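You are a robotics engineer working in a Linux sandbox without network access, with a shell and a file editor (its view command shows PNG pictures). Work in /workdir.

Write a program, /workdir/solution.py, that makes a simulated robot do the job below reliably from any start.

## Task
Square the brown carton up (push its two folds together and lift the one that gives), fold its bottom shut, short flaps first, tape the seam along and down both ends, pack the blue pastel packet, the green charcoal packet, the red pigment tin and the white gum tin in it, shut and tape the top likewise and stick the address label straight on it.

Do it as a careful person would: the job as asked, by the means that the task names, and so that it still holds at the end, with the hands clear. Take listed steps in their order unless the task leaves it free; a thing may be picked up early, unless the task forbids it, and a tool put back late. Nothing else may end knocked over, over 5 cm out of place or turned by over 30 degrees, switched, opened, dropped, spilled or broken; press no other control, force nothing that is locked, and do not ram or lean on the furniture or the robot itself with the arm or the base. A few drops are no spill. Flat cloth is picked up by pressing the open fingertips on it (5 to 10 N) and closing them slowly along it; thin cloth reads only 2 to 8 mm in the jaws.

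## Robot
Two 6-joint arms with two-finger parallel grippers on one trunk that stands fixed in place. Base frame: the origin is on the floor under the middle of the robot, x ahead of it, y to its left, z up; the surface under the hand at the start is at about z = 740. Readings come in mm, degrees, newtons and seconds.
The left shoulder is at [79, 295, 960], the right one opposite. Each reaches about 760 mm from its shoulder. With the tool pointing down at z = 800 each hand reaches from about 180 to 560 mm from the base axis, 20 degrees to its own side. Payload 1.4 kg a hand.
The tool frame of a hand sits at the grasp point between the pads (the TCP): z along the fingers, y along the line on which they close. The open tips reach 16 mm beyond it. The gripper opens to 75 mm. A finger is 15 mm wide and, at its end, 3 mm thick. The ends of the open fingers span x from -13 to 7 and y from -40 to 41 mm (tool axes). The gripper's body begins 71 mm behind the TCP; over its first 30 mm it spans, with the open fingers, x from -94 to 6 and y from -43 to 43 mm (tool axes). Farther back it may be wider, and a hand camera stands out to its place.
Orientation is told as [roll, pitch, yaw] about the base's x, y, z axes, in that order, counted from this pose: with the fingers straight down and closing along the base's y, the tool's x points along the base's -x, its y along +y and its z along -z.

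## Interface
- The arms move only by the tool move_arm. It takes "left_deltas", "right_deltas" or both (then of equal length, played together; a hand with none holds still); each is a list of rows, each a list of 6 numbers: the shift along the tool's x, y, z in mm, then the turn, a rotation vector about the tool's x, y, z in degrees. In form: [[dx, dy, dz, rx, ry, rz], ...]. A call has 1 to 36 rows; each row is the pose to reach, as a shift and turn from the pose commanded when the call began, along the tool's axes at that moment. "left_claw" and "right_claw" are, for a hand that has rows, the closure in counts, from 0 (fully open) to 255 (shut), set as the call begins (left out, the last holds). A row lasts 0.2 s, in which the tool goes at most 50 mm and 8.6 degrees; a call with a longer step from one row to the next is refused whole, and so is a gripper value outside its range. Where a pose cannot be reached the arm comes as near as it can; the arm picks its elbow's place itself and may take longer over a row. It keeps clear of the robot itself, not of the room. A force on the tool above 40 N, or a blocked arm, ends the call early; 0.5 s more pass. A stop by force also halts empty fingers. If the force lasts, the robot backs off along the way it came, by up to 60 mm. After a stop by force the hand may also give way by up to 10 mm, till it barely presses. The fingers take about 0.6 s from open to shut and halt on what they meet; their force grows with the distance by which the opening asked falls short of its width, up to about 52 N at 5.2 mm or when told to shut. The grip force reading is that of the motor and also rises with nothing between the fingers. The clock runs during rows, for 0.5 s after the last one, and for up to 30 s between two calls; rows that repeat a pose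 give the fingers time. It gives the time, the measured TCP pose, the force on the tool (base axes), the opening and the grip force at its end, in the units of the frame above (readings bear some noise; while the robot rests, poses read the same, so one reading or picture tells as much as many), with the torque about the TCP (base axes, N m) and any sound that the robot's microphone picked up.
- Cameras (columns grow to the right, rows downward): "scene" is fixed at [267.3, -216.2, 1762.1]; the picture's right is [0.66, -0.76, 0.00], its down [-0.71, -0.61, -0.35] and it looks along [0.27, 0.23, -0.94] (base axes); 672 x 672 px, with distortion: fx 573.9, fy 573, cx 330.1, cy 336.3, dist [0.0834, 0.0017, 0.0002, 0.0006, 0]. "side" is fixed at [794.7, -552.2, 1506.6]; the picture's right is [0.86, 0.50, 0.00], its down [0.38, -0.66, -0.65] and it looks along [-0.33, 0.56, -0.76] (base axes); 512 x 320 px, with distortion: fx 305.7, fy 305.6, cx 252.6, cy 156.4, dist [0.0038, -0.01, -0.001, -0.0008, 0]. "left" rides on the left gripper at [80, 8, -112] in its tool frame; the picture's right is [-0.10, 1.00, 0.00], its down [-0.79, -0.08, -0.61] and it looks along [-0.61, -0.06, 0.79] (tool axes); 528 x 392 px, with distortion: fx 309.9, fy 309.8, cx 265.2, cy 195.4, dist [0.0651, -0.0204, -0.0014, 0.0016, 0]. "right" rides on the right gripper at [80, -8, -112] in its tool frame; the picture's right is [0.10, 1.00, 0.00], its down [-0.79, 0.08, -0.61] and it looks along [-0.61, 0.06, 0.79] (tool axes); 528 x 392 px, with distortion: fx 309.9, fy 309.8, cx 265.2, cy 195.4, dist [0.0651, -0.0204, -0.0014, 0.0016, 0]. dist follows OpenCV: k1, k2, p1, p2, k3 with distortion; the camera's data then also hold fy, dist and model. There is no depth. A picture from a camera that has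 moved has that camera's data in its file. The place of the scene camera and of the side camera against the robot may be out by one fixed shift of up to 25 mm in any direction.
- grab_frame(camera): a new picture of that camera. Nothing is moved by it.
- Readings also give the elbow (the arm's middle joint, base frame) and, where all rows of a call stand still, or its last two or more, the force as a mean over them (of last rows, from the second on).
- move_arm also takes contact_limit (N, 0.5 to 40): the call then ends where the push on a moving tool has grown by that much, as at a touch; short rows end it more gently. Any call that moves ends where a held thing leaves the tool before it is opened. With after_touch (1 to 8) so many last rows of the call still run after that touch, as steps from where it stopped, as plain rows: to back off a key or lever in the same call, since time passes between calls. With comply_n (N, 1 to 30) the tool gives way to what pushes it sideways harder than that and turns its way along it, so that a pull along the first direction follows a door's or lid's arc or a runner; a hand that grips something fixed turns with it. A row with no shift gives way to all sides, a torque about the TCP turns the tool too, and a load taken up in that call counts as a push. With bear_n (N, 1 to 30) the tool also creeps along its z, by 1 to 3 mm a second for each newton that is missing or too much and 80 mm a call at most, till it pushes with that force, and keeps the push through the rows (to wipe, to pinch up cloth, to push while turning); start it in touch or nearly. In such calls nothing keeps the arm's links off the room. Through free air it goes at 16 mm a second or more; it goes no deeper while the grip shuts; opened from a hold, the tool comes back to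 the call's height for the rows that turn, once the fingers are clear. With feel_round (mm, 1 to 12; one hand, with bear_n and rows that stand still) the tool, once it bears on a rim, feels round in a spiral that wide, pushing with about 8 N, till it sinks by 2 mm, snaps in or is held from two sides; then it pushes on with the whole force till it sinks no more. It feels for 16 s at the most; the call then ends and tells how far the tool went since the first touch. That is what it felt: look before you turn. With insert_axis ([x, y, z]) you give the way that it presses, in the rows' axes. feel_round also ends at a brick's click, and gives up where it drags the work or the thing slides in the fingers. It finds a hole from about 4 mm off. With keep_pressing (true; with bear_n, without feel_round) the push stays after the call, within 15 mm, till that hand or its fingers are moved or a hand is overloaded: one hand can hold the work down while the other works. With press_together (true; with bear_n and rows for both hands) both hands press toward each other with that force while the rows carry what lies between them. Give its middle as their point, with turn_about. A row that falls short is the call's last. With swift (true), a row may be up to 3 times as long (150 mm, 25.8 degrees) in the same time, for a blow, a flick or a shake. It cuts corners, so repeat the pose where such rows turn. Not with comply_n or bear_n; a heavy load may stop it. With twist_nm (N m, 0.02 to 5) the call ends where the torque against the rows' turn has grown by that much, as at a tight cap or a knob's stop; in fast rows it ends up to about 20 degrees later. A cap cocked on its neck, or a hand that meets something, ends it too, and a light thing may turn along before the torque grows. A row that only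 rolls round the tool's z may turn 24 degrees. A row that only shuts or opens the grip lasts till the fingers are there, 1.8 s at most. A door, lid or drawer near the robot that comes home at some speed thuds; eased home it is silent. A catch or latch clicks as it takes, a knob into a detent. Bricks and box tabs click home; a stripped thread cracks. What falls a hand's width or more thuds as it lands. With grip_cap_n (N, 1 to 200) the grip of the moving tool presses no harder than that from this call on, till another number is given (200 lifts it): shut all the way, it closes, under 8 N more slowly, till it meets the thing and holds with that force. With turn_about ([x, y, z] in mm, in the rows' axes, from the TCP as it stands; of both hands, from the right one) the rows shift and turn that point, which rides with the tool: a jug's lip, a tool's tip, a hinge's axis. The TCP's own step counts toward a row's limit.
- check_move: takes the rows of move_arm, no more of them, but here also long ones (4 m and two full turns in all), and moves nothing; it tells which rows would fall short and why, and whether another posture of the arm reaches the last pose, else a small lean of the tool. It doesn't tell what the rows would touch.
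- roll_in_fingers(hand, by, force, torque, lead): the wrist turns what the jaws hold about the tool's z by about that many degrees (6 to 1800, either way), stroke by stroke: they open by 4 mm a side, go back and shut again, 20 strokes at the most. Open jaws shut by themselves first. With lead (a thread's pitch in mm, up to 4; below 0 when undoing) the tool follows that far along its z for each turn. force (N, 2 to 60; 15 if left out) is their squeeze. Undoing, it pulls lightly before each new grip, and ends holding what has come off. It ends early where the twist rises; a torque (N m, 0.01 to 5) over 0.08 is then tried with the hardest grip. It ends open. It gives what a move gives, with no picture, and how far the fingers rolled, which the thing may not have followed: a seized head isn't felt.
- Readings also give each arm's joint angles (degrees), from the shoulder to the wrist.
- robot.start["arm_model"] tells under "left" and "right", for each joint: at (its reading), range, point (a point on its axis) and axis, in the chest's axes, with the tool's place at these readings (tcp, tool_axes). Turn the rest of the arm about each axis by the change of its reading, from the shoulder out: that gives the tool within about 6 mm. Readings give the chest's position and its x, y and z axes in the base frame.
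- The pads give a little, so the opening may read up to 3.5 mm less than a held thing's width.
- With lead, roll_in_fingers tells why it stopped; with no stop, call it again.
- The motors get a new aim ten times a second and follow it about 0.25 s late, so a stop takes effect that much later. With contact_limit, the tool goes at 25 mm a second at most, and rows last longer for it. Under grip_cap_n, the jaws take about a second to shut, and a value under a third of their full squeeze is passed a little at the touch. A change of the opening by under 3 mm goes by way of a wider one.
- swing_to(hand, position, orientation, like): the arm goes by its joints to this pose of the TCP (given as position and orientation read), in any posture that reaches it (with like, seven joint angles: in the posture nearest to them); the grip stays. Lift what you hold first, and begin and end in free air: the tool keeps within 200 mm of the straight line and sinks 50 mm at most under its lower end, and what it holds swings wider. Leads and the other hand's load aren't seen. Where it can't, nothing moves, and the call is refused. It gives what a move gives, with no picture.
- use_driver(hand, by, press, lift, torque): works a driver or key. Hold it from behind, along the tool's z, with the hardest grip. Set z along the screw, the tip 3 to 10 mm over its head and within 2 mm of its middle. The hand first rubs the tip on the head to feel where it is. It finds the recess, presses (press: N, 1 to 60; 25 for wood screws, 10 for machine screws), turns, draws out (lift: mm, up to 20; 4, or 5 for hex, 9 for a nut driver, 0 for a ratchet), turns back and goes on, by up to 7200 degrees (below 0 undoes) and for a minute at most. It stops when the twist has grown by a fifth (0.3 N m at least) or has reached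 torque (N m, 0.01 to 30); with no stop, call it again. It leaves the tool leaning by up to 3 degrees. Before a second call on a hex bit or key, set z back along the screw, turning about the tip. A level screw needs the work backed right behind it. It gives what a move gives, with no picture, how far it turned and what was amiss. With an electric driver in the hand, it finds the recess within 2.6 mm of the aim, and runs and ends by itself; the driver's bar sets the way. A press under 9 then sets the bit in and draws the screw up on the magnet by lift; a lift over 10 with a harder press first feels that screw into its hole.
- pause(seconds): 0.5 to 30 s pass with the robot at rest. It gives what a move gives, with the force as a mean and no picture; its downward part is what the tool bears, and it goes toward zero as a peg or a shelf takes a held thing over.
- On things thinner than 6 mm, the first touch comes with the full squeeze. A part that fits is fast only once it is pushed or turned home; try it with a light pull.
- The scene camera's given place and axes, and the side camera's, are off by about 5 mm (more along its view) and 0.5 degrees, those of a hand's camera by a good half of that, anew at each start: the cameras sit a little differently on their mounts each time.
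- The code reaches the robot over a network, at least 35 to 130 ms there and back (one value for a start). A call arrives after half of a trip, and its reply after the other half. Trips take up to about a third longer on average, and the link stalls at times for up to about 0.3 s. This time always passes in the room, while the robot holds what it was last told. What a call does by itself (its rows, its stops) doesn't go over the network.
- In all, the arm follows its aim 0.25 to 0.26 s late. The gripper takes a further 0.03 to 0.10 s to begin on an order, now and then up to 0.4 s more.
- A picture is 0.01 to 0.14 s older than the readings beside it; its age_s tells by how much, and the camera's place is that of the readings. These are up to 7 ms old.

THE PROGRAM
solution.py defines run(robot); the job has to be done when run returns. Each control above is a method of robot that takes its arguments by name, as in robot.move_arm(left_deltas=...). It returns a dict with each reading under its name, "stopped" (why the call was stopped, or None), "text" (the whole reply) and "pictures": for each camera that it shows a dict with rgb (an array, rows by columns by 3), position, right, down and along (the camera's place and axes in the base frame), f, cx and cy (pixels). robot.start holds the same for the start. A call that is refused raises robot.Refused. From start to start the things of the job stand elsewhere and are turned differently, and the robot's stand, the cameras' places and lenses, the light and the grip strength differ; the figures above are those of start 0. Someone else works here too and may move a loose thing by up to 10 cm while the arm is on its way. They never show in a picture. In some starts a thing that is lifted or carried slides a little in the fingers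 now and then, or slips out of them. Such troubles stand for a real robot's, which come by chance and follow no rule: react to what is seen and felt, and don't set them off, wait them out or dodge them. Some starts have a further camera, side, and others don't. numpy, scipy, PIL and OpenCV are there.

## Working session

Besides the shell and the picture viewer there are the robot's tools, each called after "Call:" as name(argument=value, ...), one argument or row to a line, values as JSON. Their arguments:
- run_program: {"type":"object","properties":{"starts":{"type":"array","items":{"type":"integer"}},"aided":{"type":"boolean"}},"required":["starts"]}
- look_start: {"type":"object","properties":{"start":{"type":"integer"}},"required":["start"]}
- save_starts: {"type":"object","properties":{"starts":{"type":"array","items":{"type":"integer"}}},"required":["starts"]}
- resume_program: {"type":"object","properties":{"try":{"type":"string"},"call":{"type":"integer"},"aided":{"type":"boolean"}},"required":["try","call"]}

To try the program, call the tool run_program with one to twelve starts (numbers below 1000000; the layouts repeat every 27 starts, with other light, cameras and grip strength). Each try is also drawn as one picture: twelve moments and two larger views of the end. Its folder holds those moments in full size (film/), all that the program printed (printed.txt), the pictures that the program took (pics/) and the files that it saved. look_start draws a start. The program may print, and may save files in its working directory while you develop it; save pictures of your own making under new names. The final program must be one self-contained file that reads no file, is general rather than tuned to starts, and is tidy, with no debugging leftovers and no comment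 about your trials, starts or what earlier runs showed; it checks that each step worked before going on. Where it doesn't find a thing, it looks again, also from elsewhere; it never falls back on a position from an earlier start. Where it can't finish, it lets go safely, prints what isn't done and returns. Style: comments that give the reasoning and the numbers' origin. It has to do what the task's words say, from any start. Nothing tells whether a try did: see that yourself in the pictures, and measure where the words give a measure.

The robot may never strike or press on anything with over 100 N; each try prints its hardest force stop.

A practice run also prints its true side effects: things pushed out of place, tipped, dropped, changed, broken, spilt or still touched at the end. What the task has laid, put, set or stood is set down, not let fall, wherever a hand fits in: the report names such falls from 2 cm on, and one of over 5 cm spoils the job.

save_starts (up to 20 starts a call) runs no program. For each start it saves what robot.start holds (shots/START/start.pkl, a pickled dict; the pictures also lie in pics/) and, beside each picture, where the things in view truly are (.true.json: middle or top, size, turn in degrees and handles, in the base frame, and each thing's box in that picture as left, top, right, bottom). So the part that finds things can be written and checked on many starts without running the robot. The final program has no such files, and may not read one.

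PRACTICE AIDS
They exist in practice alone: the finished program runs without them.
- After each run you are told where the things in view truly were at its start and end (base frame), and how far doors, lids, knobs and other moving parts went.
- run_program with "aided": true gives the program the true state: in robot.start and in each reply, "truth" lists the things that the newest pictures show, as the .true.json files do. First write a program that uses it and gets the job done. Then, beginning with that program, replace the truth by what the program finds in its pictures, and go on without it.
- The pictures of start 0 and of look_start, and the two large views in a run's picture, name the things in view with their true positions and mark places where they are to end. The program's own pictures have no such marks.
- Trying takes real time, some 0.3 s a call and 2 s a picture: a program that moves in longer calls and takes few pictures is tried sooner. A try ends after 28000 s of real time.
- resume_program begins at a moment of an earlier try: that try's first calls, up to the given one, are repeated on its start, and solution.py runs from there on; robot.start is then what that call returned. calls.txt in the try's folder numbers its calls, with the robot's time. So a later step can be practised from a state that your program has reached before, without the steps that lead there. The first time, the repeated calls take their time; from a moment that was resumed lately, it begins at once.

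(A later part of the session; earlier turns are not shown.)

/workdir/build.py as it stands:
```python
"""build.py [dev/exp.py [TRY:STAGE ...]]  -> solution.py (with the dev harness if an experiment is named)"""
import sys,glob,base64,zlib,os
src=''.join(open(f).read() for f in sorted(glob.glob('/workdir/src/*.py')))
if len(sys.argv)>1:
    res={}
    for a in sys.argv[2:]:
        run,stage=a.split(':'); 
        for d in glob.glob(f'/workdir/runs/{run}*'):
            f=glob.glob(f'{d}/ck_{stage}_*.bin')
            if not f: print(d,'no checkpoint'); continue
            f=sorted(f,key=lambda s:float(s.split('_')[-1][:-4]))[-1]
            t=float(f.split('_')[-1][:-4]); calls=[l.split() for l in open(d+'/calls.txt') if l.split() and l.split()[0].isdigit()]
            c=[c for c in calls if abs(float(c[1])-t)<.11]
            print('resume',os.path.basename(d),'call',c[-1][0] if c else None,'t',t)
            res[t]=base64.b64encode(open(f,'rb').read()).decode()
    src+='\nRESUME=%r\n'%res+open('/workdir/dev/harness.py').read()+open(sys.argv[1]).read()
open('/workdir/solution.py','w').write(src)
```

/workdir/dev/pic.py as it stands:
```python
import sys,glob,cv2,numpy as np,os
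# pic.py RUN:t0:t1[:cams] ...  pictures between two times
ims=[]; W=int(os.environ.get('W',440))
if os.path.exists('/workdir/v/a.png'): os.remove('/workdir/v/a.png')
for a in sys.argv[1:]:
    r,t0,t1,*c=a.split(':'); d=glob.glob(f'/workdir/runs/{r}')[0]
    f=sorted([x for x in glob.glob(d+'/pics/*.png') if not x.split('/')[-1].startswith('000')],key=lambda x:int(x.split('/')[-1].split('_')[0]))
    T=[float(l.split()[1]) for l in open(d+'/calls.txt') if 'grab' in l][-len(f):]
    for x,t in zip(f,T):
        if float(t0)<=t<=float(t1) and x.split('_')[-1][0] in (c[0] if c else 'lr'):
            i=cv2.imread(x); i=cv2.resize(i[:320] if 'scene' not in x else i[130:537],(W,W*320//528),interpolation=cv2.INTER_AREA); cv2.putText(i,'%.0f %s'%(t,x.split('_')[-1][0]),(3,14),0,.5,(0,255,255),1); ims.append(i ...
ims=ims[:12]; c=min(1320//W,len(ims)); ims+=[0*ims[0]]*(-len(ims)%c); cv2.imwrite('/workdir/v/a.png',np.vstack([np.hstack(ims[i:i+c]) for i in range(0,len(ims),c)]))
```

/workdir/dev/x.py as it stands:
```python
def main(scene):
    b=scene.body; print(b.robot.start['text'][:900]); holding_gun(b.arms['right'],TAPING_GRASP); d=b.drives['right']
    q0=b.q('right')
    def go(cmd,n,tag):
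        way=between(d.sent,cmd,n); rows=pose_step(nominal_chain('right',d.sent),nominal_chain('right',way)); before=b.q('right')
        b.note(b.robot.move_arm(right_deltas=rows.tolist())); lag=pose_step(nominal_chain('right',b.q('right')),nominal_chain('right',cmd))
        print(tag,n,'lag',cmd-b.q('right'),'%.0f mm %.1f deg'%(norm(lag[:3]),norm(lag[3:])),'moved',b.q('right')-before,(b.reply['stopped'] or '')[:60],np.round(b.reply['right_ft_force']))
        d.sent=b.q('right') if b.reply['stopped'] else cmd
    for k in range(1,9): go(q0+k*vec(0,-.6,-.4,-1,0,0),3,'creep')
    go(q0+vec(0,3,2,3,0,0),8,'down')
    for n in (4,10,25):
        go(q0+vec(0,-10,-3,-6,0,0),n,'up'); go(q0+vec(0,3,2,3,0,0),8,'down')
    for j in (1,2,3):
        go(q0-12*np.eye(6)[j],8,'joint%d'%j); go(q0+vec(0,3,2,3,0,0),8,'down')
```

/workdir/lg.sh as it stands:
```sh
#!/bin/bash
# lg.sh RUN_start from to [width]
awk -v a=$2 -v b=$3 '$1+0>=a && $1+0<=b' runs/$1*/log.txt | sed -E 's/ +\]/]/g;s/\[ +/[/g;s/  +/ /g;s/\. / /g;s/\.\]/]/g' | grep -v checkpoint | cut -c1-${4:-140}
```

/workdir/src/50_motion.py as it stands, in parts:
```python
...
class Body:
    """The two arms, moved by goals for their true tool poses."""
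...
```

Call:
resume_program(
  try="060_start14",
  call=212,
  aided=true,
)

```text
start 14: the program crashed; ended at 382 s after 0 calls; force stops 0; side effects: parcel gun is still touched; parcel gun does not stay where it was left; picture: runs/061_start14/film.png
truly, at the start (base frame, mm): brown carton middle [493.0, -124.0, 742.0], turned -90.0 degrees; blue pastel packet middle [410.0, 220.0, 752.0], turned 149.0 degrees; brown carton inside top [448.0, -124.0, 828.0], turned -90.0 degrees; green charcoal packet middle [308.0, 154.0, 751.0], turned 74.0 degrees; red pigment tin middle [573.0, 207.0, 761.0], turned 168.0 degrees; white gum tin middle [539.0, 49.0, 758.0], turned -38.0 degrees; address label middle [620.0, 105.0, 815.0], turned -90.0 degrees; brown carton front bottom flap middle [399.0, -124.0, 742.0], turned to 0.0 degrees (shut 90.0, open 0.0); brown carton left bottom flap middle [403.0, -89.0, 749.0], turned to 0.0 degrees (shut 90.0, open 0.0); brown carton back bottom flap middle [400.0, -294.0, 752.0], turned to 0.0 degrees (shut 90.0, open 0.0); brown carton left wall middle [493.0, -89.0, 749.0], turned to 2.0 degrees (shut 90.0, open 0.0); brown carton right bottom flap middle [404.0, -329.0, 745.0], turned to -0.0 degrees (shut 90.0, open 0.0); brown carton back wall middle [494.0, -294.0, 752.0], turned to 178.0 degrees (shut 90.0, open 0.0); brown carton right wall middle [494.0, -329.0, 745.0], turned to 2.0 degrees (shut 90.0, open 0.0); brown carton left top flap middle [583.0, -88.0, 749.0], turned to 0.0 degrees (shut 90.0, open 0.0); brown carton front top flap middle [587.0, -123.0, 742.0], turned to 0.0 degrees (shut 90.0, open 0.0)
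truly, at the end (base frame, mm): brown carton middle [375.0, -132.0, 876.0], turned -40.0 degrees; blue pastel packet middle [410.0, 220.0, 752.0], turned 149.0 degrees; brown carton inside top [431.0, -66.0, 921.0], turned -40.0 degrees; green charcoal packet middle [451.0, 407.0, 751.0], turned 90.0 degrees; red pigment tin middle [377.0, 439.0, 761.0], turned 153.0 degrees; white gum tin middle [502.0, 308.0, 758.0], turned 3.0 degrees; address label middle [620.0, 105.0, 815.0], turned -90.0 degrees; red tape gun middle [622.0, -220.0, 1142.0], turned 144.0 degrees; brown carton left wall middle [341.0, 11.0, 876.0], turned to 87.7 degrees (shut 90.0, open 0.0); brown carton left bottom flap middle [373.0, -18.0, 917.0], turned to 98.6 degrees (shut 90.0, open 0.0); brown carton back bottom flap middle [470.0, -30.0, 953.0], turned to 52.9 degrees (shut 90.0, open 0.0); brown carton back wall middle [493.0, -4.0, 876.0], turned to 92.3 degrees (shut 90.0, open 0.0); brown carton left top flap middle [342.0, 11.0, 787.0], turned to 0.8 degrees (shut 90.0, open 0.0); brown carton right bottom flap middle [495.0, -118.0, 915.0], turned to 101.0 degrees (shut 90.0, open 0.0); brown carton front bottom flap middle [397.0, -106.0, 953.0], turned to 52.7 degrees (shut 90.0, open 0.0); brown carton right wall middle [527.0, -147.0, 876.0], turned to 87.7 degrees (shut 90.0, open 0.0)
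truly, parts that move: brown carton front bottom flap turns from 90 (shut) to 0 (open) degrees: 0 at the start, -1.2 to 90.5 on the way, 52.7 at the end; brown carton left bottom flap turns from 90 (shut) to 0 (open) degrees: 0 at the start, 0 to 163.8 on the way, 98.6 at the end; brown carton back bottom flap turns from 90 (shut) to 0 (open) degrees: 0 at the start, -30.8 to 90.5 on the way, 52.9 at the end; brown carton left wall turns from 90 (shut) to 0 (open) degrees: 2 at the start, 2 to 135 on the way, 87.7 at the end; brown carton right bottom flap turns from 90 (shut) to 0 (open) degrees: -0 at the start, -0 to 167.5 on the way, 101 at the end; brown carton back wall turns from 90 (shut) to 0 (open) degrees: 178 at the start, 45 to 178 on the way, 92.3 at the end; brown carton right wall turns from 90 (shut) to 0 (open) degrees: 2 at the start, 2 to 135 on the way, 87.7 at the end; brown carton left top flap turns from 90 (shut) to 0 (open) degrees: 0 at the start, 0 to 0.9 on the way, 0.8 at the end
Traceback (most recent call last):
  File "solution.py", line 2631, in run
    robot=Spy(robot); scene=restore(robot) or Scene(robot)
                                              ~~~~~^^^^^^^
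  File "solution.py", line 1247, in __init__
    self.first_views = {hand: self.view_of(hand, robot.start) for hand in HANDS}
                              ~~~~~~~~~~~~^^^^^^^^^^^^^^^^^^^
  File "solution.py", line 1260, in view_of
    return View(reply["pictures"][hand], body.arms[hand], body.q(hand), body.opening(hand), bare.balls(body.q(other(hand))))
                ~~~~~~~~~~~~~~~~~^^^^^^
KeyError: 'left'
```

```bash
cd /workdir; cat >> dev/x.py <<'E'
def run(robot):
    s=types.SimpleNamespace(body=Body(robot)); main(s)
E
python build.py dev/x.py
```

```text
(no output)
```

Call:
resume_program(
  try="060_start14",
  call=212,
  aided=true,
)

```text
start 14: the program ran to its end; ended at 424 s after 21 calls; force stops 0; side effects: parcel gun is still touched; parcel gun does not stay where it was left; picture: runs/062_start14/film.png
truly, at the start (base frame, mm): brown carton middle [493.0, -124.0, 742.0], turned -90.0 degrees; blue pastel packet middle [410.0, 220.0, 752.0], turned 149.0 degrees; brown carton inside top [448.0, -124.0, 828.0], turned -90.0 degrees; green charcoal packet middle [308.0, 154.0, 751.0], turned 74.0 degrees; red pigment tin middle [573.0, 207.0, 761.0], turned 168.0 degrees; white gum tin middle [539.0, 49.0, 758.0], turned -38.0 degrees; address label middle [620.0, 105.0, 815.0], turned -90.0 degrees; brown carton front bottom flap middle [399.0, -124.0, 742.0], turned to 0.0 degrees (shut 90.0, open 0.0); brown carton left bottom flap middle [403.0, -89.0, 749.0], turned to 0.0 degrees (shut 90.0, open 0.0); brown carton back bottom flap middle [400.0, -294.0, 752.0], turned to 0.0 degrees (shut 90.0, open 0.0); brown carton left wall middle [493.0, -89.0, 749.0], turned to 2.0 degrees (shut 90.0, open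 0.0); brown carton right bottom flap middle [404.0, -329.0, 745.0], turned to -0.0 degrees (shut 90.0, open 0.0); brown carton back wall middle [494.0, -294.0, 752.0], turned to 178.0 degrees (shut 90.0, open 0.0); brown carton right wall middle [494.0, -329.0, 745.0], turned to 2.0 degrees (shut 90.0, open 0.0); brown carton left top flap middle [583.0, -88.0, 749.0], turned to 0.0 degrees (shut 90.0, open 0.0); brown carton front top flap middle [587.0, -123.0, 742.0], turned to 0.0 degrees (shut 90.0, open 0.0)
truly, at the end (base frame, mm): brown carton middle [375.0, -132.0, 876.0], turned -40.0 degrees; blue pastel packet middle [410.0, 220.0, 752.0], turned 149.0 degrees; green charcoal packet middle [451.0, 407.0, 751.0], turned 90.0 degrees; red pigment tin middle [377.0, 439.0, 761.0], turned 153.0 degrees; white gum tin middle [502.0, 308.0, 758.0], turned 3.0 degrees; address label middle [620.0, 105.0, 815.0], turned -90.0 degrees; red tape gun middle [622.0, -221.0, 1093.0], turned 158.0 degrees; brown carton left wall middle [341.0, 11.0, 876.0], turned to 87.7 degrees (shut 90.0, open 0.0); brown carton left bottom flap middle [373.0, -18.0, 917.0], turned to 98.6 degrees (shut 90.0, open 0.0); brown carton back bottom flap middle [470.0, -30.0, 953.0], turned to 52.9 degrees (shut 90.0, open 0.0); brown carton right bottom flap middle [495.0, -118.0, 915.0], turned to 101.0 degrees (shut 90.0, open 0.0); brown carton back wall middle [493.0, -4.0, 876.0], turned to 92.3 degrees (shut 90.0, open 0.0); brown carton right wall middle [527.0, -147.0, 876.0], turned to 87.7 degrees (shut 90.0, open 0.0); brown carton left top flap middle [342.0, 11.0, 787.0], turned to 0.8 degrees (shut 90.0, open 0.0); brown carton front bottom flap middle [397.0, -106.0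, 953.0], turned to 52.7 degrees (shut 90.0, open 0.0); brown carton back top flap middle [493.0, -3.0, 783.0], turned to -0.8 degrees (shut 90.0, open 0.0)
truly, parts that move: brown carton front bottom flap turns from 90 (shut) to 0 (open) degrees: 0 at the start, 0 to 52.7 on the way, 52.7 at the end; brown carton left bottom flap turns from 90 (shut) to 0 (open) degrees: 0 at the start, 0 to 98.6 on the way, 98.6 at the end; brown carton back bottom flap turns from 90 (shut) to 0 (open) degrees: 0 at the start, 0 to 52.9 on the way, 52.9 at the end; brown carton left wall turns from 90 (shut) to 0 (open) degrees: 2 at the start, 2 to 87.7 on the way, 87.7 at the end; brown carton right bottom flap turns from 90 (shut) to 0 (open) degrees: -0 at the start, -0 to 101 on the way, 101 at the end; brown carton back wall turns from 90 (shut) to 0 (open) degrees: 178 at the start, 92.3 to 178 on the way, 92.3 at the end; brown carton right wall turns from 90 (shut) to 0 (open) degrees: 2 at the start, 2 to 87.7 on the way, 87.7 at the end; brown carton left top flap turns from 90 (shut) to 0 (open) degrees: 0 at the start, 0 to 0.8 on the way, 0.8 at the end
 0.   0. ] 13 mm 2.7 deg moved [ 0.   0.  -0.1  0.8  0.   0. ]  [-1.  1. -4.]
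creep 3 lag [ 0.  -1.3 -0.6 -2.8 -0.1  0. ] 24 mm 4.7 deg moved [ 0.   0.1 -0.1  0.   0.1  0. ]  [ 1. -1. -3.]
creep 3 lag [ 0.  -1.8 -0.9 -3.  -0.1  0. ] 31 mm 5.7 deg moved [ 0.  -0.1 -0.1 -0.8  0.   0. ]  [ 1. -0. -4.]
creep 3 lag [ 0.  -2.4 -1.2 -3.2 -0.1  0. ] 40 mm 6.8 deg moved [ 0.   0.  -0.1 -0.8  0.   0. ]  [ 2. -0. -3.]
creep 3 lag [ 0.  -3.  -1.5 -3.  -0.2  0. ] 48 mm 7.5 deg moved [ 0.   0.  -0.1 -1.2  0.1  0. ]  [ 3. -1. -3.]
creep 3 lag [ 0.  -3.2 -1.7 -2.3 -0.2 -0.2] 50 mm 7.4 deg moved [ 0.  -0.4 -0.2 -1.7  0.   0.2]  [ 8. -0.  0.]
creep 3 lag [ 0.  -3.6 -2.7 -5.1 -0.2 -0.2] 68 mm 11.6 deg moved [ 0.  -0.2  0.6  1.8  0.   0. ] stopped in row 3 (right hand): the arm was blocked; the comm [-3.  0. -3.]
creep 3 lag [ 0.  -3.5 -3.  -5.2 -0.2 -0.2] 70 mm 11.9 deg moved [ 0.  -0.7 -0.1 -0.9  0.   0. ] stopped in row 3 (right hand): the arm was blocked; the comm [-1.  0. -2.]
down 8 lag [ 0.  -0.7  1.2 -0.9 -0.4 -0.1] 3 mm 0.6 deg moved [ 0.   5.   1.   6.7  0.2 -0.1]  [-2.  1. -3.]
up 4 lag [ 0.  -1.4 -2.  -2.6 -0.5 -0.1] 35 mm 6.1 deg moved [  0.  -12.3  -1.8  -7.3   0.1   0. ]  [ 1. -0. -0.]
down 8 lag [ 0.  -0.8  0.5 -1.  -0.5 -0.2] 7 mm 1.6 deg moved [ 0.  12.4  2.5  7.4  0.   0.1]  [-2. -0. -5.]
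up 10 lag [ 0.  -2.5 -2.2 -3.1 -0.5  0. ] 49 mm 7.8 deg moved [  0.  -11.3  -2.3  -6.9   0.   -0.2]  [ 3. -1. -3.]
down 8 lag [ 0.  -0.5  0.2 -0.5 -0.5 -0.1] 5 mm 1.0 deg moved [ 0.  11.   2.6  6.4  0.   0.1]  [ 0.  0. -5.]
up 25 lag [ 0.  -2.5 -2.5 -3.  -0.5  0. ] 50 mm 8.0 deg moved [  0.  -11.   -2.3  -6.5   0.   -0.1]  [ 5.  0. -0.]
down 8 lag [-0.1 -0.9  0.2 -0.2 -0.5 -0.1] 9 mm 1.1 deg moved [ 0.1 11.4  2.3  6.2  0.   0.1]  [-1.  0. -4.]
joint1 8 lag [ 0.  -2.  -2.3 -2.5 -0.6  0. ] 41 mm 6.8 deg moved [ -0.1 -13.9   0.5  -0.7   0.1  -0.1]  [ 3. -0. -1.]
down 8 lag [ 0.  -0.2 -2.  -0.4 -0.6  0. ] 17 mm 2.7 deg moved [ 0.  13.2  1.7  0.9  0.   0. ]  [-7.  1. -9.]
joint2 8 lag [ 0.  -3.  -3.9 -4.9 -0.7  0. ] 70 mm 11.8 deg moved [  0.   -0.2 -12.1   1.5   0.1   0. ] stopped in row 8 (right hand): the arm was blocked; the comm [-1. -0. -3.]
down 8 lag [ 0.  -0.3  0.6 -2.4 -0.6 -0.1] 6 mm 2.3 deg moved [ 0.   0.3  9.5  0.5 -0.1  0.1]  [ 2. -1. -2.]
joint3 8 lag [ 0.1 -3.2 -1.  -3.9 -0.6  0. ] 50 mm 8.1 deg moved [ -0.1  -0.1  -0.4 -13.5   0.   -0.1]  [ 4. -0. -3.]
down 8 lag [-0.1 -0.3  0.5 -0.4 -0.6  0. ] 2 mm 0.5 deg moved [ 0.2  0.1  0.5 11.5  0.   0. ]  [-3.  1. -4.]
```

```bash
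cd /workdir; cat src/80_folding.py src/90_packing.py; ./lg.sh 060_start4 740 900 150 | grep -v heard; awk '$1>750 && $1<800' runs/060_start4/moves.txt
```

```text
# ---------------------------------------------------------------- moving and folding the standing carton

# How far from the middle of an end wall the fingertips may press: 13 mm are left to its edges.
TIP_FIELD = vec(WIDTH, HEIGHT) / 2 - 13
# How far from the walls they begin and end.
STAND_OFF = 22


def carrying_ways(scene, poses):
    """Places and orientations of the shut fingertips that go through the poses with the end walls, and their ease."""
    thing, ways, scores = scene.things["carton"], {}, []
    rooms = [Room(scene.parts("carton") + thing.build(pose, thing.shape)) for pose in poses]
    # The carton can swing on the fingertips as on a spindle.  They press through its centre of gravity or,
    # if it is to roll, toward the side that is to come up, so that its weight helps.
    volumes = [(part.shape.half.prod(), corners_of(part).mean(0)) for part in thing.parts()]
    centre = (np.average([middle for _, middle in volumes], 0, [volume for volume, _ in volumes]) - thing.place) @ thing.axes
    up, final_up = poses[0][1][2], poses[-1][1][2]
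    level = (centre + 50 * (final_up - up * (up @ final_up)))[1:].clip(-TIP_FIELD, TIP_FIELD)
    for hand in HANDS:
        own, score = cone(-SIDE[hand] * X, 70)
        places = [pose[0] + pose[1] @ vec(SIDE[hand] * (LENGTH / 2 + BOARD + 4), *level) for pose in poses]
        worst = np.zeros(len(own))
        for k, gap in [(0, STAND_OFF), (-1, STAND_OFF), *[(k, 0) for k in range(len(poses))]]:
            able, axes = np.isfinite(worst), poses[k][1]
            worst[able] = np.minimum(worst[able], ease(scene.body.arms[hand], places[k] + SIDE[hand] * gap * axes[:, 0],
                                                       axes @ own[able], rooms[k], touching=True))
        k = best_of(score + worst, f"press on the carton's {hand} end")
        ways[hand] = [(place, pose[1] @ own[k]) for place, pose in zip(places, poses)]
        scores.append((score + worst)[k])
    return ways, min(scores)


def carry_carton(scene, poses, squeeze=6):
    """Take the carton through the poses, its end walls pressed between the hands."""
    body, thing = scene.body, scene.things["carton"]
    ways = carrying_ways(scene, poses)[0]

    def at(k, gap=0, push=0):
        inward = {hand: -SIDE[hand] * poses[k][1][:, 0] for hand in HANDS}
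        return {hand: Goal(ways[hand][k][0] - gap * inward[hand], ways[hand][k][1], push * inward[hand]) for hand in HANDS}

    def follow(*stages, **options):
        body.move({hand: [stage[hand] for stage in stages] for hand in HANDS}, **options)

    body.travel(at(0, STAND_OFF), scene.room(), dict.fromkeys(HANDS, 0))
    scene.carton_doubts = [thing, Thing(thing.build, poses[-1], thing.shape)]
    body.settle(*HANDS)
    follow(at(0, 6), at(0), at(0, 0, squeeze), rows=3)
    follow(*[at(k, 0, squeeze) for k in range(1, len(poses))], step=10, rows=3)
    scene.things["carton"] = scene.carton_doubts[-1]
    follow(at(-1), at(-1, 8), at(-1, STAND_OFF), rows=3)


def sliding_poses(thing, spot):
    return list(zip(*poses_between(thing.pose, (spot[0] + (thing.place[2] - TABLE) * Z, spot[1]), 4)))


def slide_to(scene, spot, within):
    """See that the standing carton is at the spot, to within so many mm at its ends."""
    for _ in range(3):
        poses = sliding_poses(scene.things["carton"], spot)
        if norm(carried(poses[0], FOOTPRINT) - carried(poses[-1], FOOTPRINT)).max() < within:
            return
        carry_carton(scene, poses)
        see_carton(scene, flaps=0)


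def quarter_turn(thing, spot):
    """Poses in which the carton is lifted just clear of the table, rolled away from the robot, and set down at the spot."""
    corners = carried(inverse(thing.pose), outline_of(thing))
    rolls = np.r_[0, np.linspace(0, 90, 7), 90]
    axes = rz(rolls / 90 * wrap(heading(spot[1][:, 0]) - heading(thing.axes[:, 0]))) @ thing.axes @ about(0, -rolls)
    heights = TABLE - (axes @ corners.T)[:, 2].min(1) + np.r_[0, np.full(7, 20), 0]
    places = thing.place + np.outer(rolls / 90, spot[0] - thing.place)
    return list(zip(np.c_[places[:, :2], heights], axes))


# How a pair of flaps is creased: which flap each hand takes, and at some of its angles the fingertips' distance
# from the hinge, the hand's lean, how far it may stray from that, and the push that such board needs.
# A crease springs back by over a third, so the short flaps go right in to the wall to lie level afterward.
Creasing = namedtuple("Creasing", "flaps angles radii leans spreads pushes")
SHORT = Creasing({"left": 3, "right": 1}, *vec((0, 64, 35, 45, 1.5), (25, 64, 35, 45, 2), (50, 64, 32, 45, 2.6),
                                               (75, 63, 28, 45, 3.1), (100, 61, 25, 40, 3.7), (125, 58, 20, 30, 4.2),
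                                               (150, 58, 12, 22, 4.8), (162, 58, 8, 22, 5)).T)
LONG = Creasing({"left": 2, "right": 0}, *vec(*[(angle, 64, 45, 70, 2 + angle / 13) for angle in range(0, 91, 15)]).T)


def folded(thing, creasing, angle):
    shape = thing.shape.copy()
    shape[TOP][list(creasing.flaps.values())] = angle
    return Thing(thing.build, thing.pose, shape)


def folding_ways(scene, creasing):
    """For each hand the places, orientations and pushing directions of its fingertips on its flap."""
    thing, ways = scene.things["carton"], {}
    for hand, k in creasing.flaps.items():
        frames = [folded(thing, creasing, angle).parts()[3 * k + 2].pose for angle in creasing.angles]
        inward = thing.parts()[3 * k].pose[1][:, 1]
        places = [frame[0] + frame[1] @ vec(0, -7, radius) for frame, radius in zip(frames, creasing.radii)]
        # The fingers may lie along the flap that they bend, so it is reckoned a little further on.
        rooms = [Room([*scene.parts("carton"), *folded(thing, creasing, angle + 6).parts(), fence(thing.place, inward)])
                 for angle in creasing.angles]
        cones = [cone(cs(lean)[1] * inward - cs(lean)[0] * Z, spread) for lean, spread in zip(creasing.leans, creasing.spreads)]
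        ways[hand] = list(zip(places, steer(scene.body.arms[hand], places, rooms, cones), [frame[1][:, 1] for frame in frames]))
    return ways


def crease(scene, creasing):
    """Bend two opposite flaps at once, so that the two pushes cancel, and hold them till the creases have set."""
    body, ways = scene.body, folding_ways(scene, creasing)
    angles, pushes = creasing.angles, creasing.pushes

    def at(k, push=0, gap=0):
        return {hand: Goal(way[k][0] - gap * way[k][2], way[k][1], push * way[k][2]) for hand, way in ways.items()}

    def follow(*stages, **options):
        body.move({hand: [stage[hand] for stage in stages] for hand in HANDS}, **options)

    # A flap may lean outward, or be bent part of the way already.
    least = scene.things["carton"].shape[TOP][list(creasing.flaps.values())].min()
    first = max(0, np.searchsorted(angles, least) - 1)
    body.travel(at(first, gap=20 + 1.2 * max(0, -least)), scene.room(), dict.fromkeys(HANDS, 0))
    body.settle(*HANDS)
    scene.carton_doubts = [folded(scene.things["carton"], creasing, angle) for angle in (0, 50, 95)]
    follow(at(first, gap=5), rows=3)
    extra = 0
    for k in [*range(first + 1, len(angles)), -1]:
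        follow(at(k, pushes[k] + extra), rows=4)
        # The stiffness of the board is not known beforehand: what the hands lag behind is made up for.
        extra += np.clip(0.15 * np.mean([(way[k][0] - body.pose(hand)[0]) @ way[k][2] for hand, way in ways.items()]), -2, 2)
    body.wait(5)
    rest = 0.62 * angles[-1]
    back = [k for k in range(len(angles) - 1)[::-1] if angles[k] > rest - 30]
    follow(*[at(k, 0.4 * pushes[k] * (angles[k] > rest + 10), 4) for k in back], at(back[-1], gap=25), rows=3)
    scene.things["carton"] = folded(scene.things["carton"], creasing, rest)


# ---------------------------------------------------------------- packing

def turn_over(scene):
    """Stand the carton on its taped bottom at the packing spot, in two quarter turns."""
    if scene.things["carton"].axes[2, 2] > 0.5:
        slide_to(scene, scene.packing_spot, 40)
    while scene.things["carton"].axes[2, 2] > -0.5:
        carry_carton(scene, quarter_turn(scene.things["carton"], scene.packing_spot))
        see_carton(scene, 10, 0, 0)
    carton = scene.things["carton"]
    spot = on_table(*carton.place[:2], heading(carton.axes[:, 0]))
    scene.things["carton"] = standing(spot, 180 - carton.shape[CORNER], (90, 90), (0, 0))
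    scene.turned_over = True


# How far across the carton each of the goods goes, and on what.  The gripper is 86 mm wide and 200 mm long, so it
# only gets down near the middle; the ends have to stay empty anyway, for the short flaps to be creased.
PACKING = {"blue packet": (33, None), "green packet": (-31, None),
           "red tin": (33, "blue packet"), "white tin": (-31, "green packet")}


def packed_pose(scene, name, grasp):
    """The pose of one of the goods in the carton, as the upright hand puts it there."""
    across, under = PACKING[name]
    place = vec(4, across, BOARD - HEIGHT / 2)
    if under:
        place[1:] = np.clip(scene.packed[under][1], across - 5, across + 5), place[2] + extent(under)[2]
    axes = DOWN @ grasp[1].T
    return chained(scene.things["carton"].pose, (place - (foot(name) @ axes.T)[:, 2].min() * Z, axes))


def way_in(arm, place, axes):
    """Goals from over the flaps down to a pose in the carton.  High up, the hand has to lean in order to reach."""
    top, way = TABLE + HEIGHT + FLAP + 55, []
    leans = turn(np.cross(place - shoulder(arm.hand), Z), np.arange(0, 36, 1.5)) @ axes
    for level in np.linspace(top, place[2] + 45, 4):
        margins = arm.joints(vec(*place[:2], level), leans)[1]
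        way.append(Goal(vec(*place[:2], level), leans[np.argmax(np.minimum(margins, 3))]))
    return way


def pack(scene, name):
    """Put one of the goods down in the open carton."""
    body, arm, lean = scene.body, scene.body.arms["left"], grasps(name)[1]
    park(scene, name)
    grasp = take(scene, "left", name, np.where(lean < 10, -(lean / 5) ** 2, -np.inf))
    body.move({"left": Goal(body.aim("left").place + 35 * Z)})
    body.travel({"left": way_in(arm, *chained(packed_pose(scene, name, grasp), grasp))[0]}, scene.room())
    scene.check_hold("left")
    see_carton(scene, 4, 0, 3, ("left",), from_here=True)
    pose = packed_pose(scene, name, grasp)
    way = way_in(arm, *chained(pose, grasp))
    body.travel({"left": way[0]}, scene.room())
    body.move({"left": way[1]}, step=15)
    body.settle("left")
    body.move({"left": way[2:]}, step=15)
    set_down(scene, "left", pose)
    body.move({"left": way[::-1]}, step=20)
    thing = scene.things.pop(name)
    found = scene.eyes.fit(thing, [scene.picture("left")], np.r_[5, 5, 4, 0, 0, 4 * ("packet" in name)])
    scene.packed[name] = carried(inverse(scene.things["carton"].pose), found.place)[0]
769.0 fit 2 share 0.76 [365.2 -10.7 828.4] -89.6 moved [-24.8 -4.7 0] [87.9 0 0 0 0 90 90 90 90]
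769.0 > carry_carton
800.8 fit 2 share 0.00 [390 -5.9 792.3] -90.0 moved [0 0 0] [87.9 0 0 0 0 90 90 90 90]
805.4 fit 3 share 0.00 [390 -5.9 792.3] -90.0 moved [0 0 0] [87.9 0 0 0 0 90 90 90 90]
810.4 fit 4 share 0.00 [390 -5.9 792.3] -90.0 moved [0 0 0] [87.9 0 0 0 0 90 90 90 90]
815.4 fit 5 share 0.00 [390 -5.9 792.3] -90.0 moved [0 0 0] [87.9 0 0 0 0 90 90 90 90]
819.7 fit 6 share 0.00 [390 -5.9 792.3] -90.0 moved [0 0 0] [87.9 0 0 0 0 90 90 90 90]
819.7 > recover
827.5 > find_carton
841.2 STOP None [('left hand out of reach, approached as far as the arm can', "row 8 (row 8: the arm would meet the robot's body; short by 5.0 mm and 
842.1 agree left True [-0.7 0.2 -0.2 0 -0.2 -0.1] [-0.7 0.2 -0.2 0 -0.2 -0.1]
843.1 STOP None [('left hand out of reach, approached as far as the arm can', "row 2 (row 2: the arm would meet the robot's body; short by 5.0 mm and 
844.1 agree left True [-0.7 0.2 -0.2 -0.1 -0.4 -0.1] [-0.7 0.2 -0.2 -0.1 -0.4 -0.1]
845.4 fit 2 share 0.00 [390 -5.9 792.3] -90.0 moved [0 0 0] [87.9 0 0 0 0 90 90 90 90]
845.4 fit 2 share 0.00 [402 4 792.3] -98.0 moved [0 0 0] [87.9 0 0 0 0 90 90 90 90]
845.4 fit 2 share 0.54 [358.5 -6.2 828.4] -94.0 moved [-6.7 4.5 0] [90.4 0 0 0 0 109 90 90 84.9]
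845.4 fit 2 share 0.54 [361.2 -6 828.4] -94.0 moved [-60.8 -6 0] [90.4 0 0 0 0 109.3 90 90 84.9]
845.4 fit 2 share 0.00 [390 -5.9 792.3] -90.0 moved [0 0 0] [87.9 0 0 0 0 90 90 90 90]
845.4 fit 2 share 0.00 [402 4 792.3] -98.0 moved [0 0 0] [87.9 0 0 0 0 90 90 90 90]
855.4 agree right True [0 0 0 0 0 0] [-0.2 -0.2 0.9 -0.3 0.2 0.6]
863.7 fit 4 share 0.00 [390 -5.9 792.3] -90.0 moved [0 0 0] [87.9 0 0 0 0 90 90 90 90]
863.7 fit 4 share 0.61 [314.9 -0.5 792.3] -94.3 moved [0.9 -8.5 0] [87.7 0 0 0 0 88.3 99.3 85.5 101.4]
863.7 fit 4 share 0.57 [354.5 -5.5 828.4] -93.5 moved [-10.6 5.1 0] [89.8 0 0 0 0 118.9 90 90.4 87.8]
863.7 fit 4 share 0.57 [353.8 -5.5 828.4] -93.5 moved [-4.2 -1.5 0] [89.7 0 0 0 0 119.1 90 90.8 87.1]
863.7 fit 4 share 0.00 [390 -5.9 792.3] -90.0 moved [0 0 0] [87.9 0 0 0 0 90 90 90 90]
863.7 fit 4 share 0.61 [314.9 -0.5 792.3] -94.3 moved [0.9 -8.5 0] [87.7 0 0 0 0 88.3 99.3 85.5 101.4]
863.7 turn the carton over | c 299,9,792 hd -92 up 0,100,0 bbf=90 lw=88 rbf=96 rw=88
863.7 > carry_carton
894.5 fit 2 share 0.69 [393.9 -10.8 794] -88.2 moved [3.9 -4.9 0] [92.4 90 90 90 90 0 0 0 0]
894.5 > pack blue packet
897.8 fit 1 share 0.95 [490 338.5 740] 149.6 moved [-0 -1.5 0] 
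752.1 carry_carton<turn_over L 369,118,879 e -7,-4,1 F 1,-8,-4 ft -3,6,5 o 0; R 370,-130,890 e -7,3,12 F 3,8,-6 ft -1,-7,6 o 0;
754.6 carry_carton<turn_over L 375,142,870 e -1,-2,-8 F -3,6,3 ft -3,-3,2 o 0; R 376,-154,880 e -1,1,1 F -1,-3,0 ft -5,3,1 o 0;
760.8 travel<look L 338,173,1090 e 0,0,1 F -1,1,1 ft 2,0,2 o 0;
769.0 travel<look R 272,21,1120 e -1,-1,-2 F -2,-2,4 ft 1,0,-3 o 0;
777.2 travel<carry_carton L 328,140,829 e 2,2,0 F 2,-6,-1 ft 1,2,2 o 0; R 328,-160,828 e -1,0,0 F 2,2,-2 ft 0,-2,2 o 0;
778.5 settle<carry_carton L 324,138,829 e -3,-1,1 F 0,-2,1 ft 1,2,2 o 0;
779.5 settle<carry_carton L 327,137,827 e 0,-1,-1 F 1,-1,-2 ft 0,0,-3 o 0;
780.5 settle<carry_carton L 326,138,830 e 0,0,2 F -1,3,1 ft 0,-2,-3 o 0;
782.9 carry_carton<turn_over L 325,114,826 e -2,-2,-2 F 1,-7,-1 ft 1,7,2 o 0; R 327,-136,829 e -1,3,1 F 1,6,-2 ft 1,-6,2 o 0;
788.4 carry_carton<turn_over L 393,123,835 e 3,2,5 F 1,-5,-5 ft -3,5,6 o 0; R 395,-126,850 e 5,8,21 F 1,8,-4 ft -5,-6,5 o 0;
790.8 carry_carton<turn_over L 388,142,826 e -2,-1,-4 F -2,4,3 ft -3,-2,2 o 0; R 391,-156,830 e 1,-1,1 F -1,-2,0 ft -4,2,2 o 0;
796.2 travel<look L 303,-2,1080 e 1,-2,2 F -1,2,1 ft 0,1,-1 o 0;
```

```bash
cd /workdir; python dev/pic.py 060_start4:760:806 060_start12:700:742; grep -h -A12 'tape the bottom' runs/060_start{1,4,6,9,10,11,12,13,15}/log.txt | grep -E 'fit.*(828|792)\.|turn the' | sed -E 's/ +/ /g' | cut -c1-110;  awk '$1>680 && $1<735' runs/060_start12/moves.txt | grep carry_carton\<
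```

```text
584.3 fit 2 share 0.71 [390. -8.3 828.5] -91.5 moved [-0. -2.3 0. ] [88.5 0. 0. 0. 0. 90. 90. 90. 90. ]
613.8 fit 2 share 0.58 [384.9 -5.6 792.3] -90.0 moved [-5.1 0.3 0. ] [88.5 0. 0. 0. 0. 90. 90. 90. 90. ]
613.8 turn the carton over | c 396,-10,792 hd -89 up 0,100,0 bbf=90 lw=88 rbf=96 rw=88
769.0 fit 2 share 0.76 [365.2 -10.7 828.4] -89.6 moved [-24.8 -4.7 0. ] [87.9 0. 0. 0. 0. 90. 90. 90. 90. ]
800.8 fit 2 share 0.00 [390. -5.9 792.3] -90.0 moved [0. 0. 0.] [87.9 0. 0. 0. 0. 90. 90. 90. 90. ]
805.4 fit 3 share 0.00 [390. -5.9 792.3] -90.0 moved [0. 0. 0.] [87.9 0. 0. 0. 0. 90. 90. 90. 90. ]
810.4 fit 4 share 0.00 [390. -5.9 792.3] -90.0 moved [0. 0. 0.] [87.9 0. 0. 0. 0. 90. 90. 90. 90. ]
815.4 fit 5 share 0.00 [390. -5.9 792.3] -90.0 moved [0. 0. 0.] [87.9 0. 0. 0. 0. 90. 90. 90. 90. ]
819.7 fit 6 share 0.00 [390. -5.9 792.3] -90.0 moved [0. 0. 0.] [87.9 0. 0. 0. 0. 90. 90. 90. 90. ]
822.7 fit 2 share 0.70 [388.2 -8.7 828.5] -90.8 moved [-1.8 -2.7 0. ] [88. 0. 0. 0. 0. 90. 90. 90. 90.]
849.0 fit 2 share 0.62 [390.4 -6.5 792.2] -93.2 moved [ 0.4 -0.5 0. ] [88. 0. 0. 0. 0. 90. 90. 90. 90.]
849.0 turn the carton over | c 378,-11,792 hd -93 up 0,100,0 bbf=90 fbf=90 rbf=98 rw=88
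745.3 fit 2 share 0.68 [388.6 -9.3 828.4] -90.3 moved [-1.4 -3.4 0. ] [87.7 0. 0. 0. 0. 90. 90. 90. 90. ]
780.4 fit 2 share 0.66 [389.2 -10.4 792.3] -90.7 moved [-0.8 -4.4 0. ] [87.7 0. 0. 0. 0. 90. 90. 90. 90. ]
780.4 turn the carton over | c 389,-10,792 hd -90 up 0,100,0 bbf=90 lbf=99 lw=88 rbf=95 rw=88
719.6 fit 2 share 0.73 [385.2 -6.3 828.4] -90.5 moved [-4.8 -0.3 0. ] [87.7 0. 0. 0. 0. 90. 90. 90. 90. ]
747.5 fit 2 share 0.68 [380.3 -5.8 792.2] -91.1 moved [-9.7 0.1 0. ] [87.7 0. 0. 0. 0. 90. 90. 90. 90. ]
747.5 turn the carton over | c 376,-2,792 hd -90 up 0,100,0 bbf=90 fbf=90 rbf=96 rw=88
761.8 fit 2 share 0.68 [396.7 -1.1 828.4] -89.4 moved [ 0.7 -1.8 0. ] [87.7 0. 0. 0. 0. 90. 90. 90. 90. ]
789.3 fit 2 share 0.61 [393.9 -0.9 792.2] -91.0 moved [-2.1 -1.6 0. ] [87.7 0. 0. 0. 0. 90. 90. 90. 90. ]
789.3 turn the carton over | c 395,-3,792 hd -90 up 0,100,0 bbf=90 lbf=96 lw=88 rw=88
710.0 fit 2 share 0.71 [389.8 -5.6 828.4] -90.0 moved [-0.2 0.3 0. ] [87.7 0. 0. 0. 0. 90. 90. 90. 90. ]
737.2 fit 2 share 0.00 [390. -5.9 792.2] -90.0 moved [0. 0. 0.] [87.7 0. 0. 0. 0. 90. 90. 90. 90. ]
740.9 fit 3 share 0.00 [390. -5.9 792.2] -90.0 moved [0. 0. 0.] [87.7 0. 0. 0. 0. 90. 90. 90. 90. ]
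744.5 fit 4 share 0.00 [390. -5.9 792.2] -90.0 moved [0. 0. 0.] [87.7 0. 0. 0. 0. 90. 90. 90. 90. ]
749.0 fit 5 share 0.00 [390. -5.9 792.2] -90.0 moved [0. 0. 0.] [87.7 0. 0. 0. 0. 90. 90. 90. 90. ]
754.0 fit 6 share 0.00 [390. -5.9 792.2] -90.0 moved [0. 0. 0.] [87.7 0. 0. 0. 0. 90. 90. 90. 90. ]
558.1 fit 2 share 0.77 [389. -1.9 828.4] -89.0 moved [-1. 4.1 0. ] [87.9 0. 0. 0. 0. 90. 90. 90. 90. ]
583.1 fit 2 share 0.68 [388.2 -6.1 792.2] -89.6 moved [-1.8 -0.2 0. ] [87.9 0. 0. 0. 0. 90. 90. 90. 90. ]
583.1 turn the carton over | c 383,-1,793 hd -88 up 0,100,0 lbf=99 lw=88 rbf=99 rw=88
517.7 fit 2 share 0.68 [390.6 -7.6 828.4] -90.0 moved [-1.4 -3.9 0. ] [87.5 0. 0. 0. 0. 90. 90. 90. 90. ]
542.5 fit 2 share 0.58 [389.5 -3.6 792.2] -89.6 moved [-2.5 0.2 0. ] [87.5 0. 0. 0. 0. 90. 90. 90. 90. ]
542.5 turn the carton over | c 394,-8,793 hd -89 up 0,100,0 lbf=98 lw=88 rbf=98 rw=88
694.3 carry_carton<turn_over L 343,112,863 e -2,-4,0 F 0,-4,-2 ft 0,4,1 o 0; R 352,-133,862 e -2,5,-1 F 0,4,-1 ft 2,-4,2 o 0;
700.1 carry_carton<turn_over L 378,119,879 e 1,-3,1 F 0,-1,-2 ft -1,1,4 o 0; R 372,-128,887 e -5,6,8 F 2,6,-5 ft -2,-2,4 o 0;
702.6 carry_carton<turn_over L 376,143,875 e 0,-1,-3 F -3,3,3 ft -3,-3,2 o 0; R 375,-155,879 e -1,0,1 F -1,-2,0 ft -5,2,2 o 0;
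721.5 carry_carton<turn_over L 349,116,829 e -3,-6,1 F 0,-3,-1 ft -1,4,2 o 0; R 348,-129,830 e -4,4,1 F 1,4,-1 ft 0,-4,2 o 0;
726.9 carry_carton<turn_over L 393,116,843 e 3,-5,13 F 1,-6,-5 ft -3,4,5 o 0; R 393,-128,846 e 3,6,16 F 1,6,-5 ft -3,-5,6 o 0;
729.3 carry_carton<turn_over L 389,143,829 e -1,-1,-1 F -2,3,1 ft -4,-2,3 o 0; R 388,-155,831 e -2,0,1 F -1,-2,0 ft -5,2,2 o 0;
```

View /workdir/v/a.png

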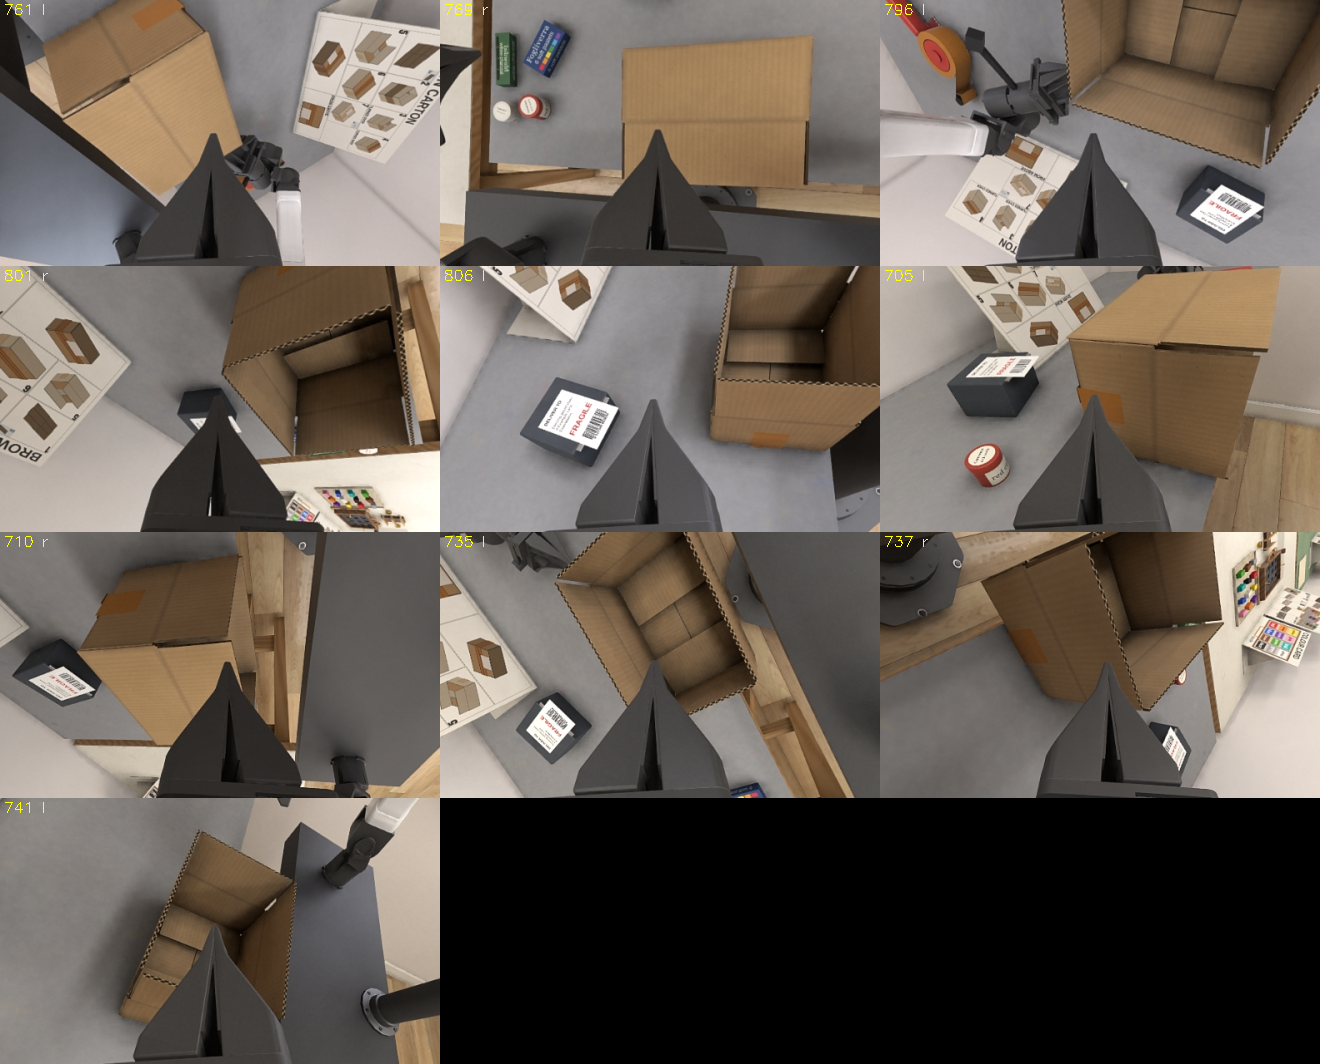

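```bash
cd /workdir; for s in 1 4 6 9 10 11 12 13 15; do echo == $s; grep 'carry_carton<turn_over' runs/060_start$s/moves.txt | cut -d' ' -f1,3- | awk 'NR%3!=0' | tail -4; done; grep -h 'turn the carton over' runs/05*/log.txt | cut -c1-70
```

```text
== 1
569.0 L 341,119,864 e 0,-4,1 F 0,-4,-2 ft 0,3,3 o 0; R 336,-126,863 e -1,6,0 F 0,2,0 ft 2,-3,3 o 0;
574.9 L 375,117,883 e -1,-5,4 F 3,-7,-1 ft -6,6,3 o 0; R 372,-127,890 e -5,6,11 F 2,6,-4 ft -1,-7,6 o 0;
596.3 L 357,117,827 e 1,-3,-2 F 0,-6,-1 ft 1,4,1 o 0; R 348,-130,829 e -2,5,1 F 1,5,-1 ft 1,-4,1 o 0;
601.8 L 386,117,827 e -4,-4,-3 F 1,-6,-2 ft -4,3,3 o 0; R 387,-130,831 e -3,4,2 F 0,5,-2 ft -6,-2,3 o 0;
== 4
746.5 L 340,120,861 e -2,-4,-2 F 0,-6,-2 ft 0,6,3 o 0; R 339,-128,862 e -3,4,-1 F 0,6,-2 ft 1,-5,2 o 0;
752.1 L 369,118,879 e -7,-4,1 F 1,-8,-4 ft -3,6,5 o 0; R 370,-130,890 e -7,3,12 F 3,8,-6 ft -1,-7,6 o 0;
782.9 L 325,114,826 e -2,-2,-2 F 1,-7,-1 ft 1,7,2 o 0; R 327,-136,829 e -1,3,1 F 1,6,-2 ft 1,-6,2 o 0;
788.4 L 393,123,835 e 3,2,5 F 1,-5,-5 ft -3,5,6 o 0; R 395,-126,850 e 5,8,21 F 1,8,-4 ft -5,-6,5 o 0;
== 6
804.7 L 349,116,864 e 1,-1,1 F 0,-7,-1 ft 1,6,2 o 0; R 352,-136,862 e 0,1,-1 F 1,8,0 ft 1,-7,1 o 0;
810.6 L 376,119,884 e -1,-3,6 F 0,-3,-1 ft -2,3,4 o 0; R 374,-132,884 e -2,1,6 F 2,10,-5 ft -1,-7,6 o 0;
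834.1 L 352,119,828 e 0,-1,0 F 1,-8,-2 ft 1,6,2 o 0; R 349,-134,829 e 0,1,1 F 1,8,-1 ft 1,-6,2 o 0;
839.5 L 395,120,840 e 5,-1,10 F 2,-6,-2 ft -6,7,5 o 0; R 391,-132,834 e 1,1,5 F 2,9,-4 ft -3,-6,3 o 0;
== 9
727.2 L 347,117,863 e -3,-4,0 F 1,-5,-1 ft 0,3,2 o 0; R 344,-129,863 e -3,4,0 F 1,5,0 ft 1,-3,2 o 0;
732.8 L 370,116,887 e -7,-6,8 F 3,-6,-4 ft -2,4,6 o 0; R 373,-129,894 e -4,5,16 F 3,8,-6 ft -3,-7,8 o 0;
761.3 L 351,115,829 e -1,-3,0 F 0,-6,-1 ft 2,5,2 o 0; R 348,-134,827 e -2,3,-1 F 1,7,-1 ft 2,-5,1 o 0;
766.7 L 388,116,830 e -2,-6,1 F 1,-4,-1 ft -3,4,3 o 0; R 391,-132,830 e 1,1,1 F 2,9,-3 ft -3,-4,4 o 0;
== 10
704.6 L 346,117,864 e -1,-3,1 F 0,-6,0 ft 0,2,2 o 0; R 349,-129,862 e -2,5,-1 F 0,4,0 ft 0,-2,2 o 0;
710.1 L 375,119,890 e -2,-3,11 F 3,-4,-2 ft -3,2,3 o 0; R 370,-127,888 e -6,6,10 F 2,6,-5 ft -2,-6,5 o 0;
731.3 L 348,119,826 e -1,-2,-2 F 0,-7,-1 ft 1,7,3 o 0; R 344,-130,829 e -3,3,1 F 1,7,-1 ft 0,-5,3 o 0;
736.7 L 398,118,848 e 8,-4,18 F 2,-8,-8 ft -3,7,6 o 0; R 399,-130,851 e 9,4,21 F 2,8,-8 ft -3,-7,7 o 0;
== 11
745.1 L 357,121,862 e 2,-2,-1 F 0,-6,-1 ft 1,4,2 o 0; R 356,-128,862 e -4,3,-1 F 2,7,-2 ft 0,-5,3 o 0;
750.7 L 380,128,878 e -2,-1,0 F 2,-4,-3 ft -4,1,3 o 0; R 383,-122,887 e 1,5,8 F 2,4,0 ft 0,-4,2 o 0;
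772.4 L 358,124,828 e 1,-2,0 F 1,-7,-1 ft 1,6,3 o 0; R 360,-127,828 e -1,2,0 F 0,7,-1 ft 2,-4,0 o 0;
778.0 L 396,125,834 e 0,-3,5 F 1,-4,0 ft -1,4,2 o 0; R 395,-125,829 e -1,2,-1 F 1,8,-2 ft -4,-4,2 o 0;
== 12
694.3 L 343,112,863 e -2,-4,0 F 0,-4,-2 ft 0,4,1 o 0; R 352,-133,862 e -2,5,-1 F 0,4,-1 ft 2,-4,2 o 0;
700.1 L 378,119,879 e 1,-3,1 F 0,-1,-2 ft -1,1,4 o 0; R 372,-128,887 e -5,6,8 F 2,6,-5 ft -2,-2,4 o 0;
721.5 L 349,116,829 e -3,-6,1 F 0,-3,-1 ft -1,4,2 o 0; R 348,-129,830 e -4,4,1 F 1,4,-1 ft 0,-4,2 o 0;
726.9 L 393,116,843 e 3,-5,13 F 1,-6,-5 ft -3,4,5 o 0; R 393,-128,846 e 3,6,16 F 1,6,-5 ft -3,-5,6 o 0;
== 13
540.5 L 340,115,863 e -1,-3,0 F 1,-6,0 ft 1,4,3 o 0; R 350,-132,862 e -2,4,-1 F 0,4,-1 ft 0,-4,3 o 0;
546.1 L 378,123,884 e 1,1,5 F 3,-6,-6 ft -3,3,5 o 0; R 377,-124,894 e 0,10,16 F 1,6,-3 ft -1,-7,5 o 0;
568.7 L 345,120,829 e -4,-5,1 F 0,-4,-1 ft -2,4,3 o 0; R 352,-126,829 e -1,4,1 F 0,5,-1 ft 1,-3,1 o 0;
574.4 L 392,115,838 e 2,-7,8 F 1,-5,-1 ft -3,0,3 o 0; R 391,-132,831 e 1,1,1 F 1,3,-2 ft -4,0,2 o 0;
== 15
500.3 L 349,122,863 e 1,-2,0 F -1,-6,-3 ft 1,4,2 o 0; R 342,-128,863 e -1,3,0 F 1,6,-1 ft -1,-5,1 o 0;
506.3 L 376,121,871 e -3,-2,-7 F -1,-5,1 ft -4,3,0 o 0; R 375,-128,877 e -4,3,-1 F 1,7,-2 ft -3,-5,2 o 0;
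527.8 L 353,118,828 e 0,-2,0 F 4,-10,-3 ft -1,6,1 o 0; R 353,-132,828 e 0,3,-1 F 0,6,-1 ft 1,-6,2 o 0;
533.4 L 387,122,831 e -5,-1,1 F 2,-6,0 ft -4,5,1 o 0; R 391,-128,828 e -1,3,-2 F 1,7,-2 ft -4,-4,2 o 0;
573.9 turn the carton over | c 397,-7,793 hd -87 up 0,100,0 bbf=90 lw=
572.1 turn the carton over | c 403,5,792 hd -91 up 0,100,0 bbf=90 lw=8
526.2 turn the carton over | c 380,-4,792 hd -89 up 0,100,0 bbf=90 lbf
622.7 turn the carton over | c 390,4,792 hd -88 up 0,100,0 fbf=90 lbf=
```

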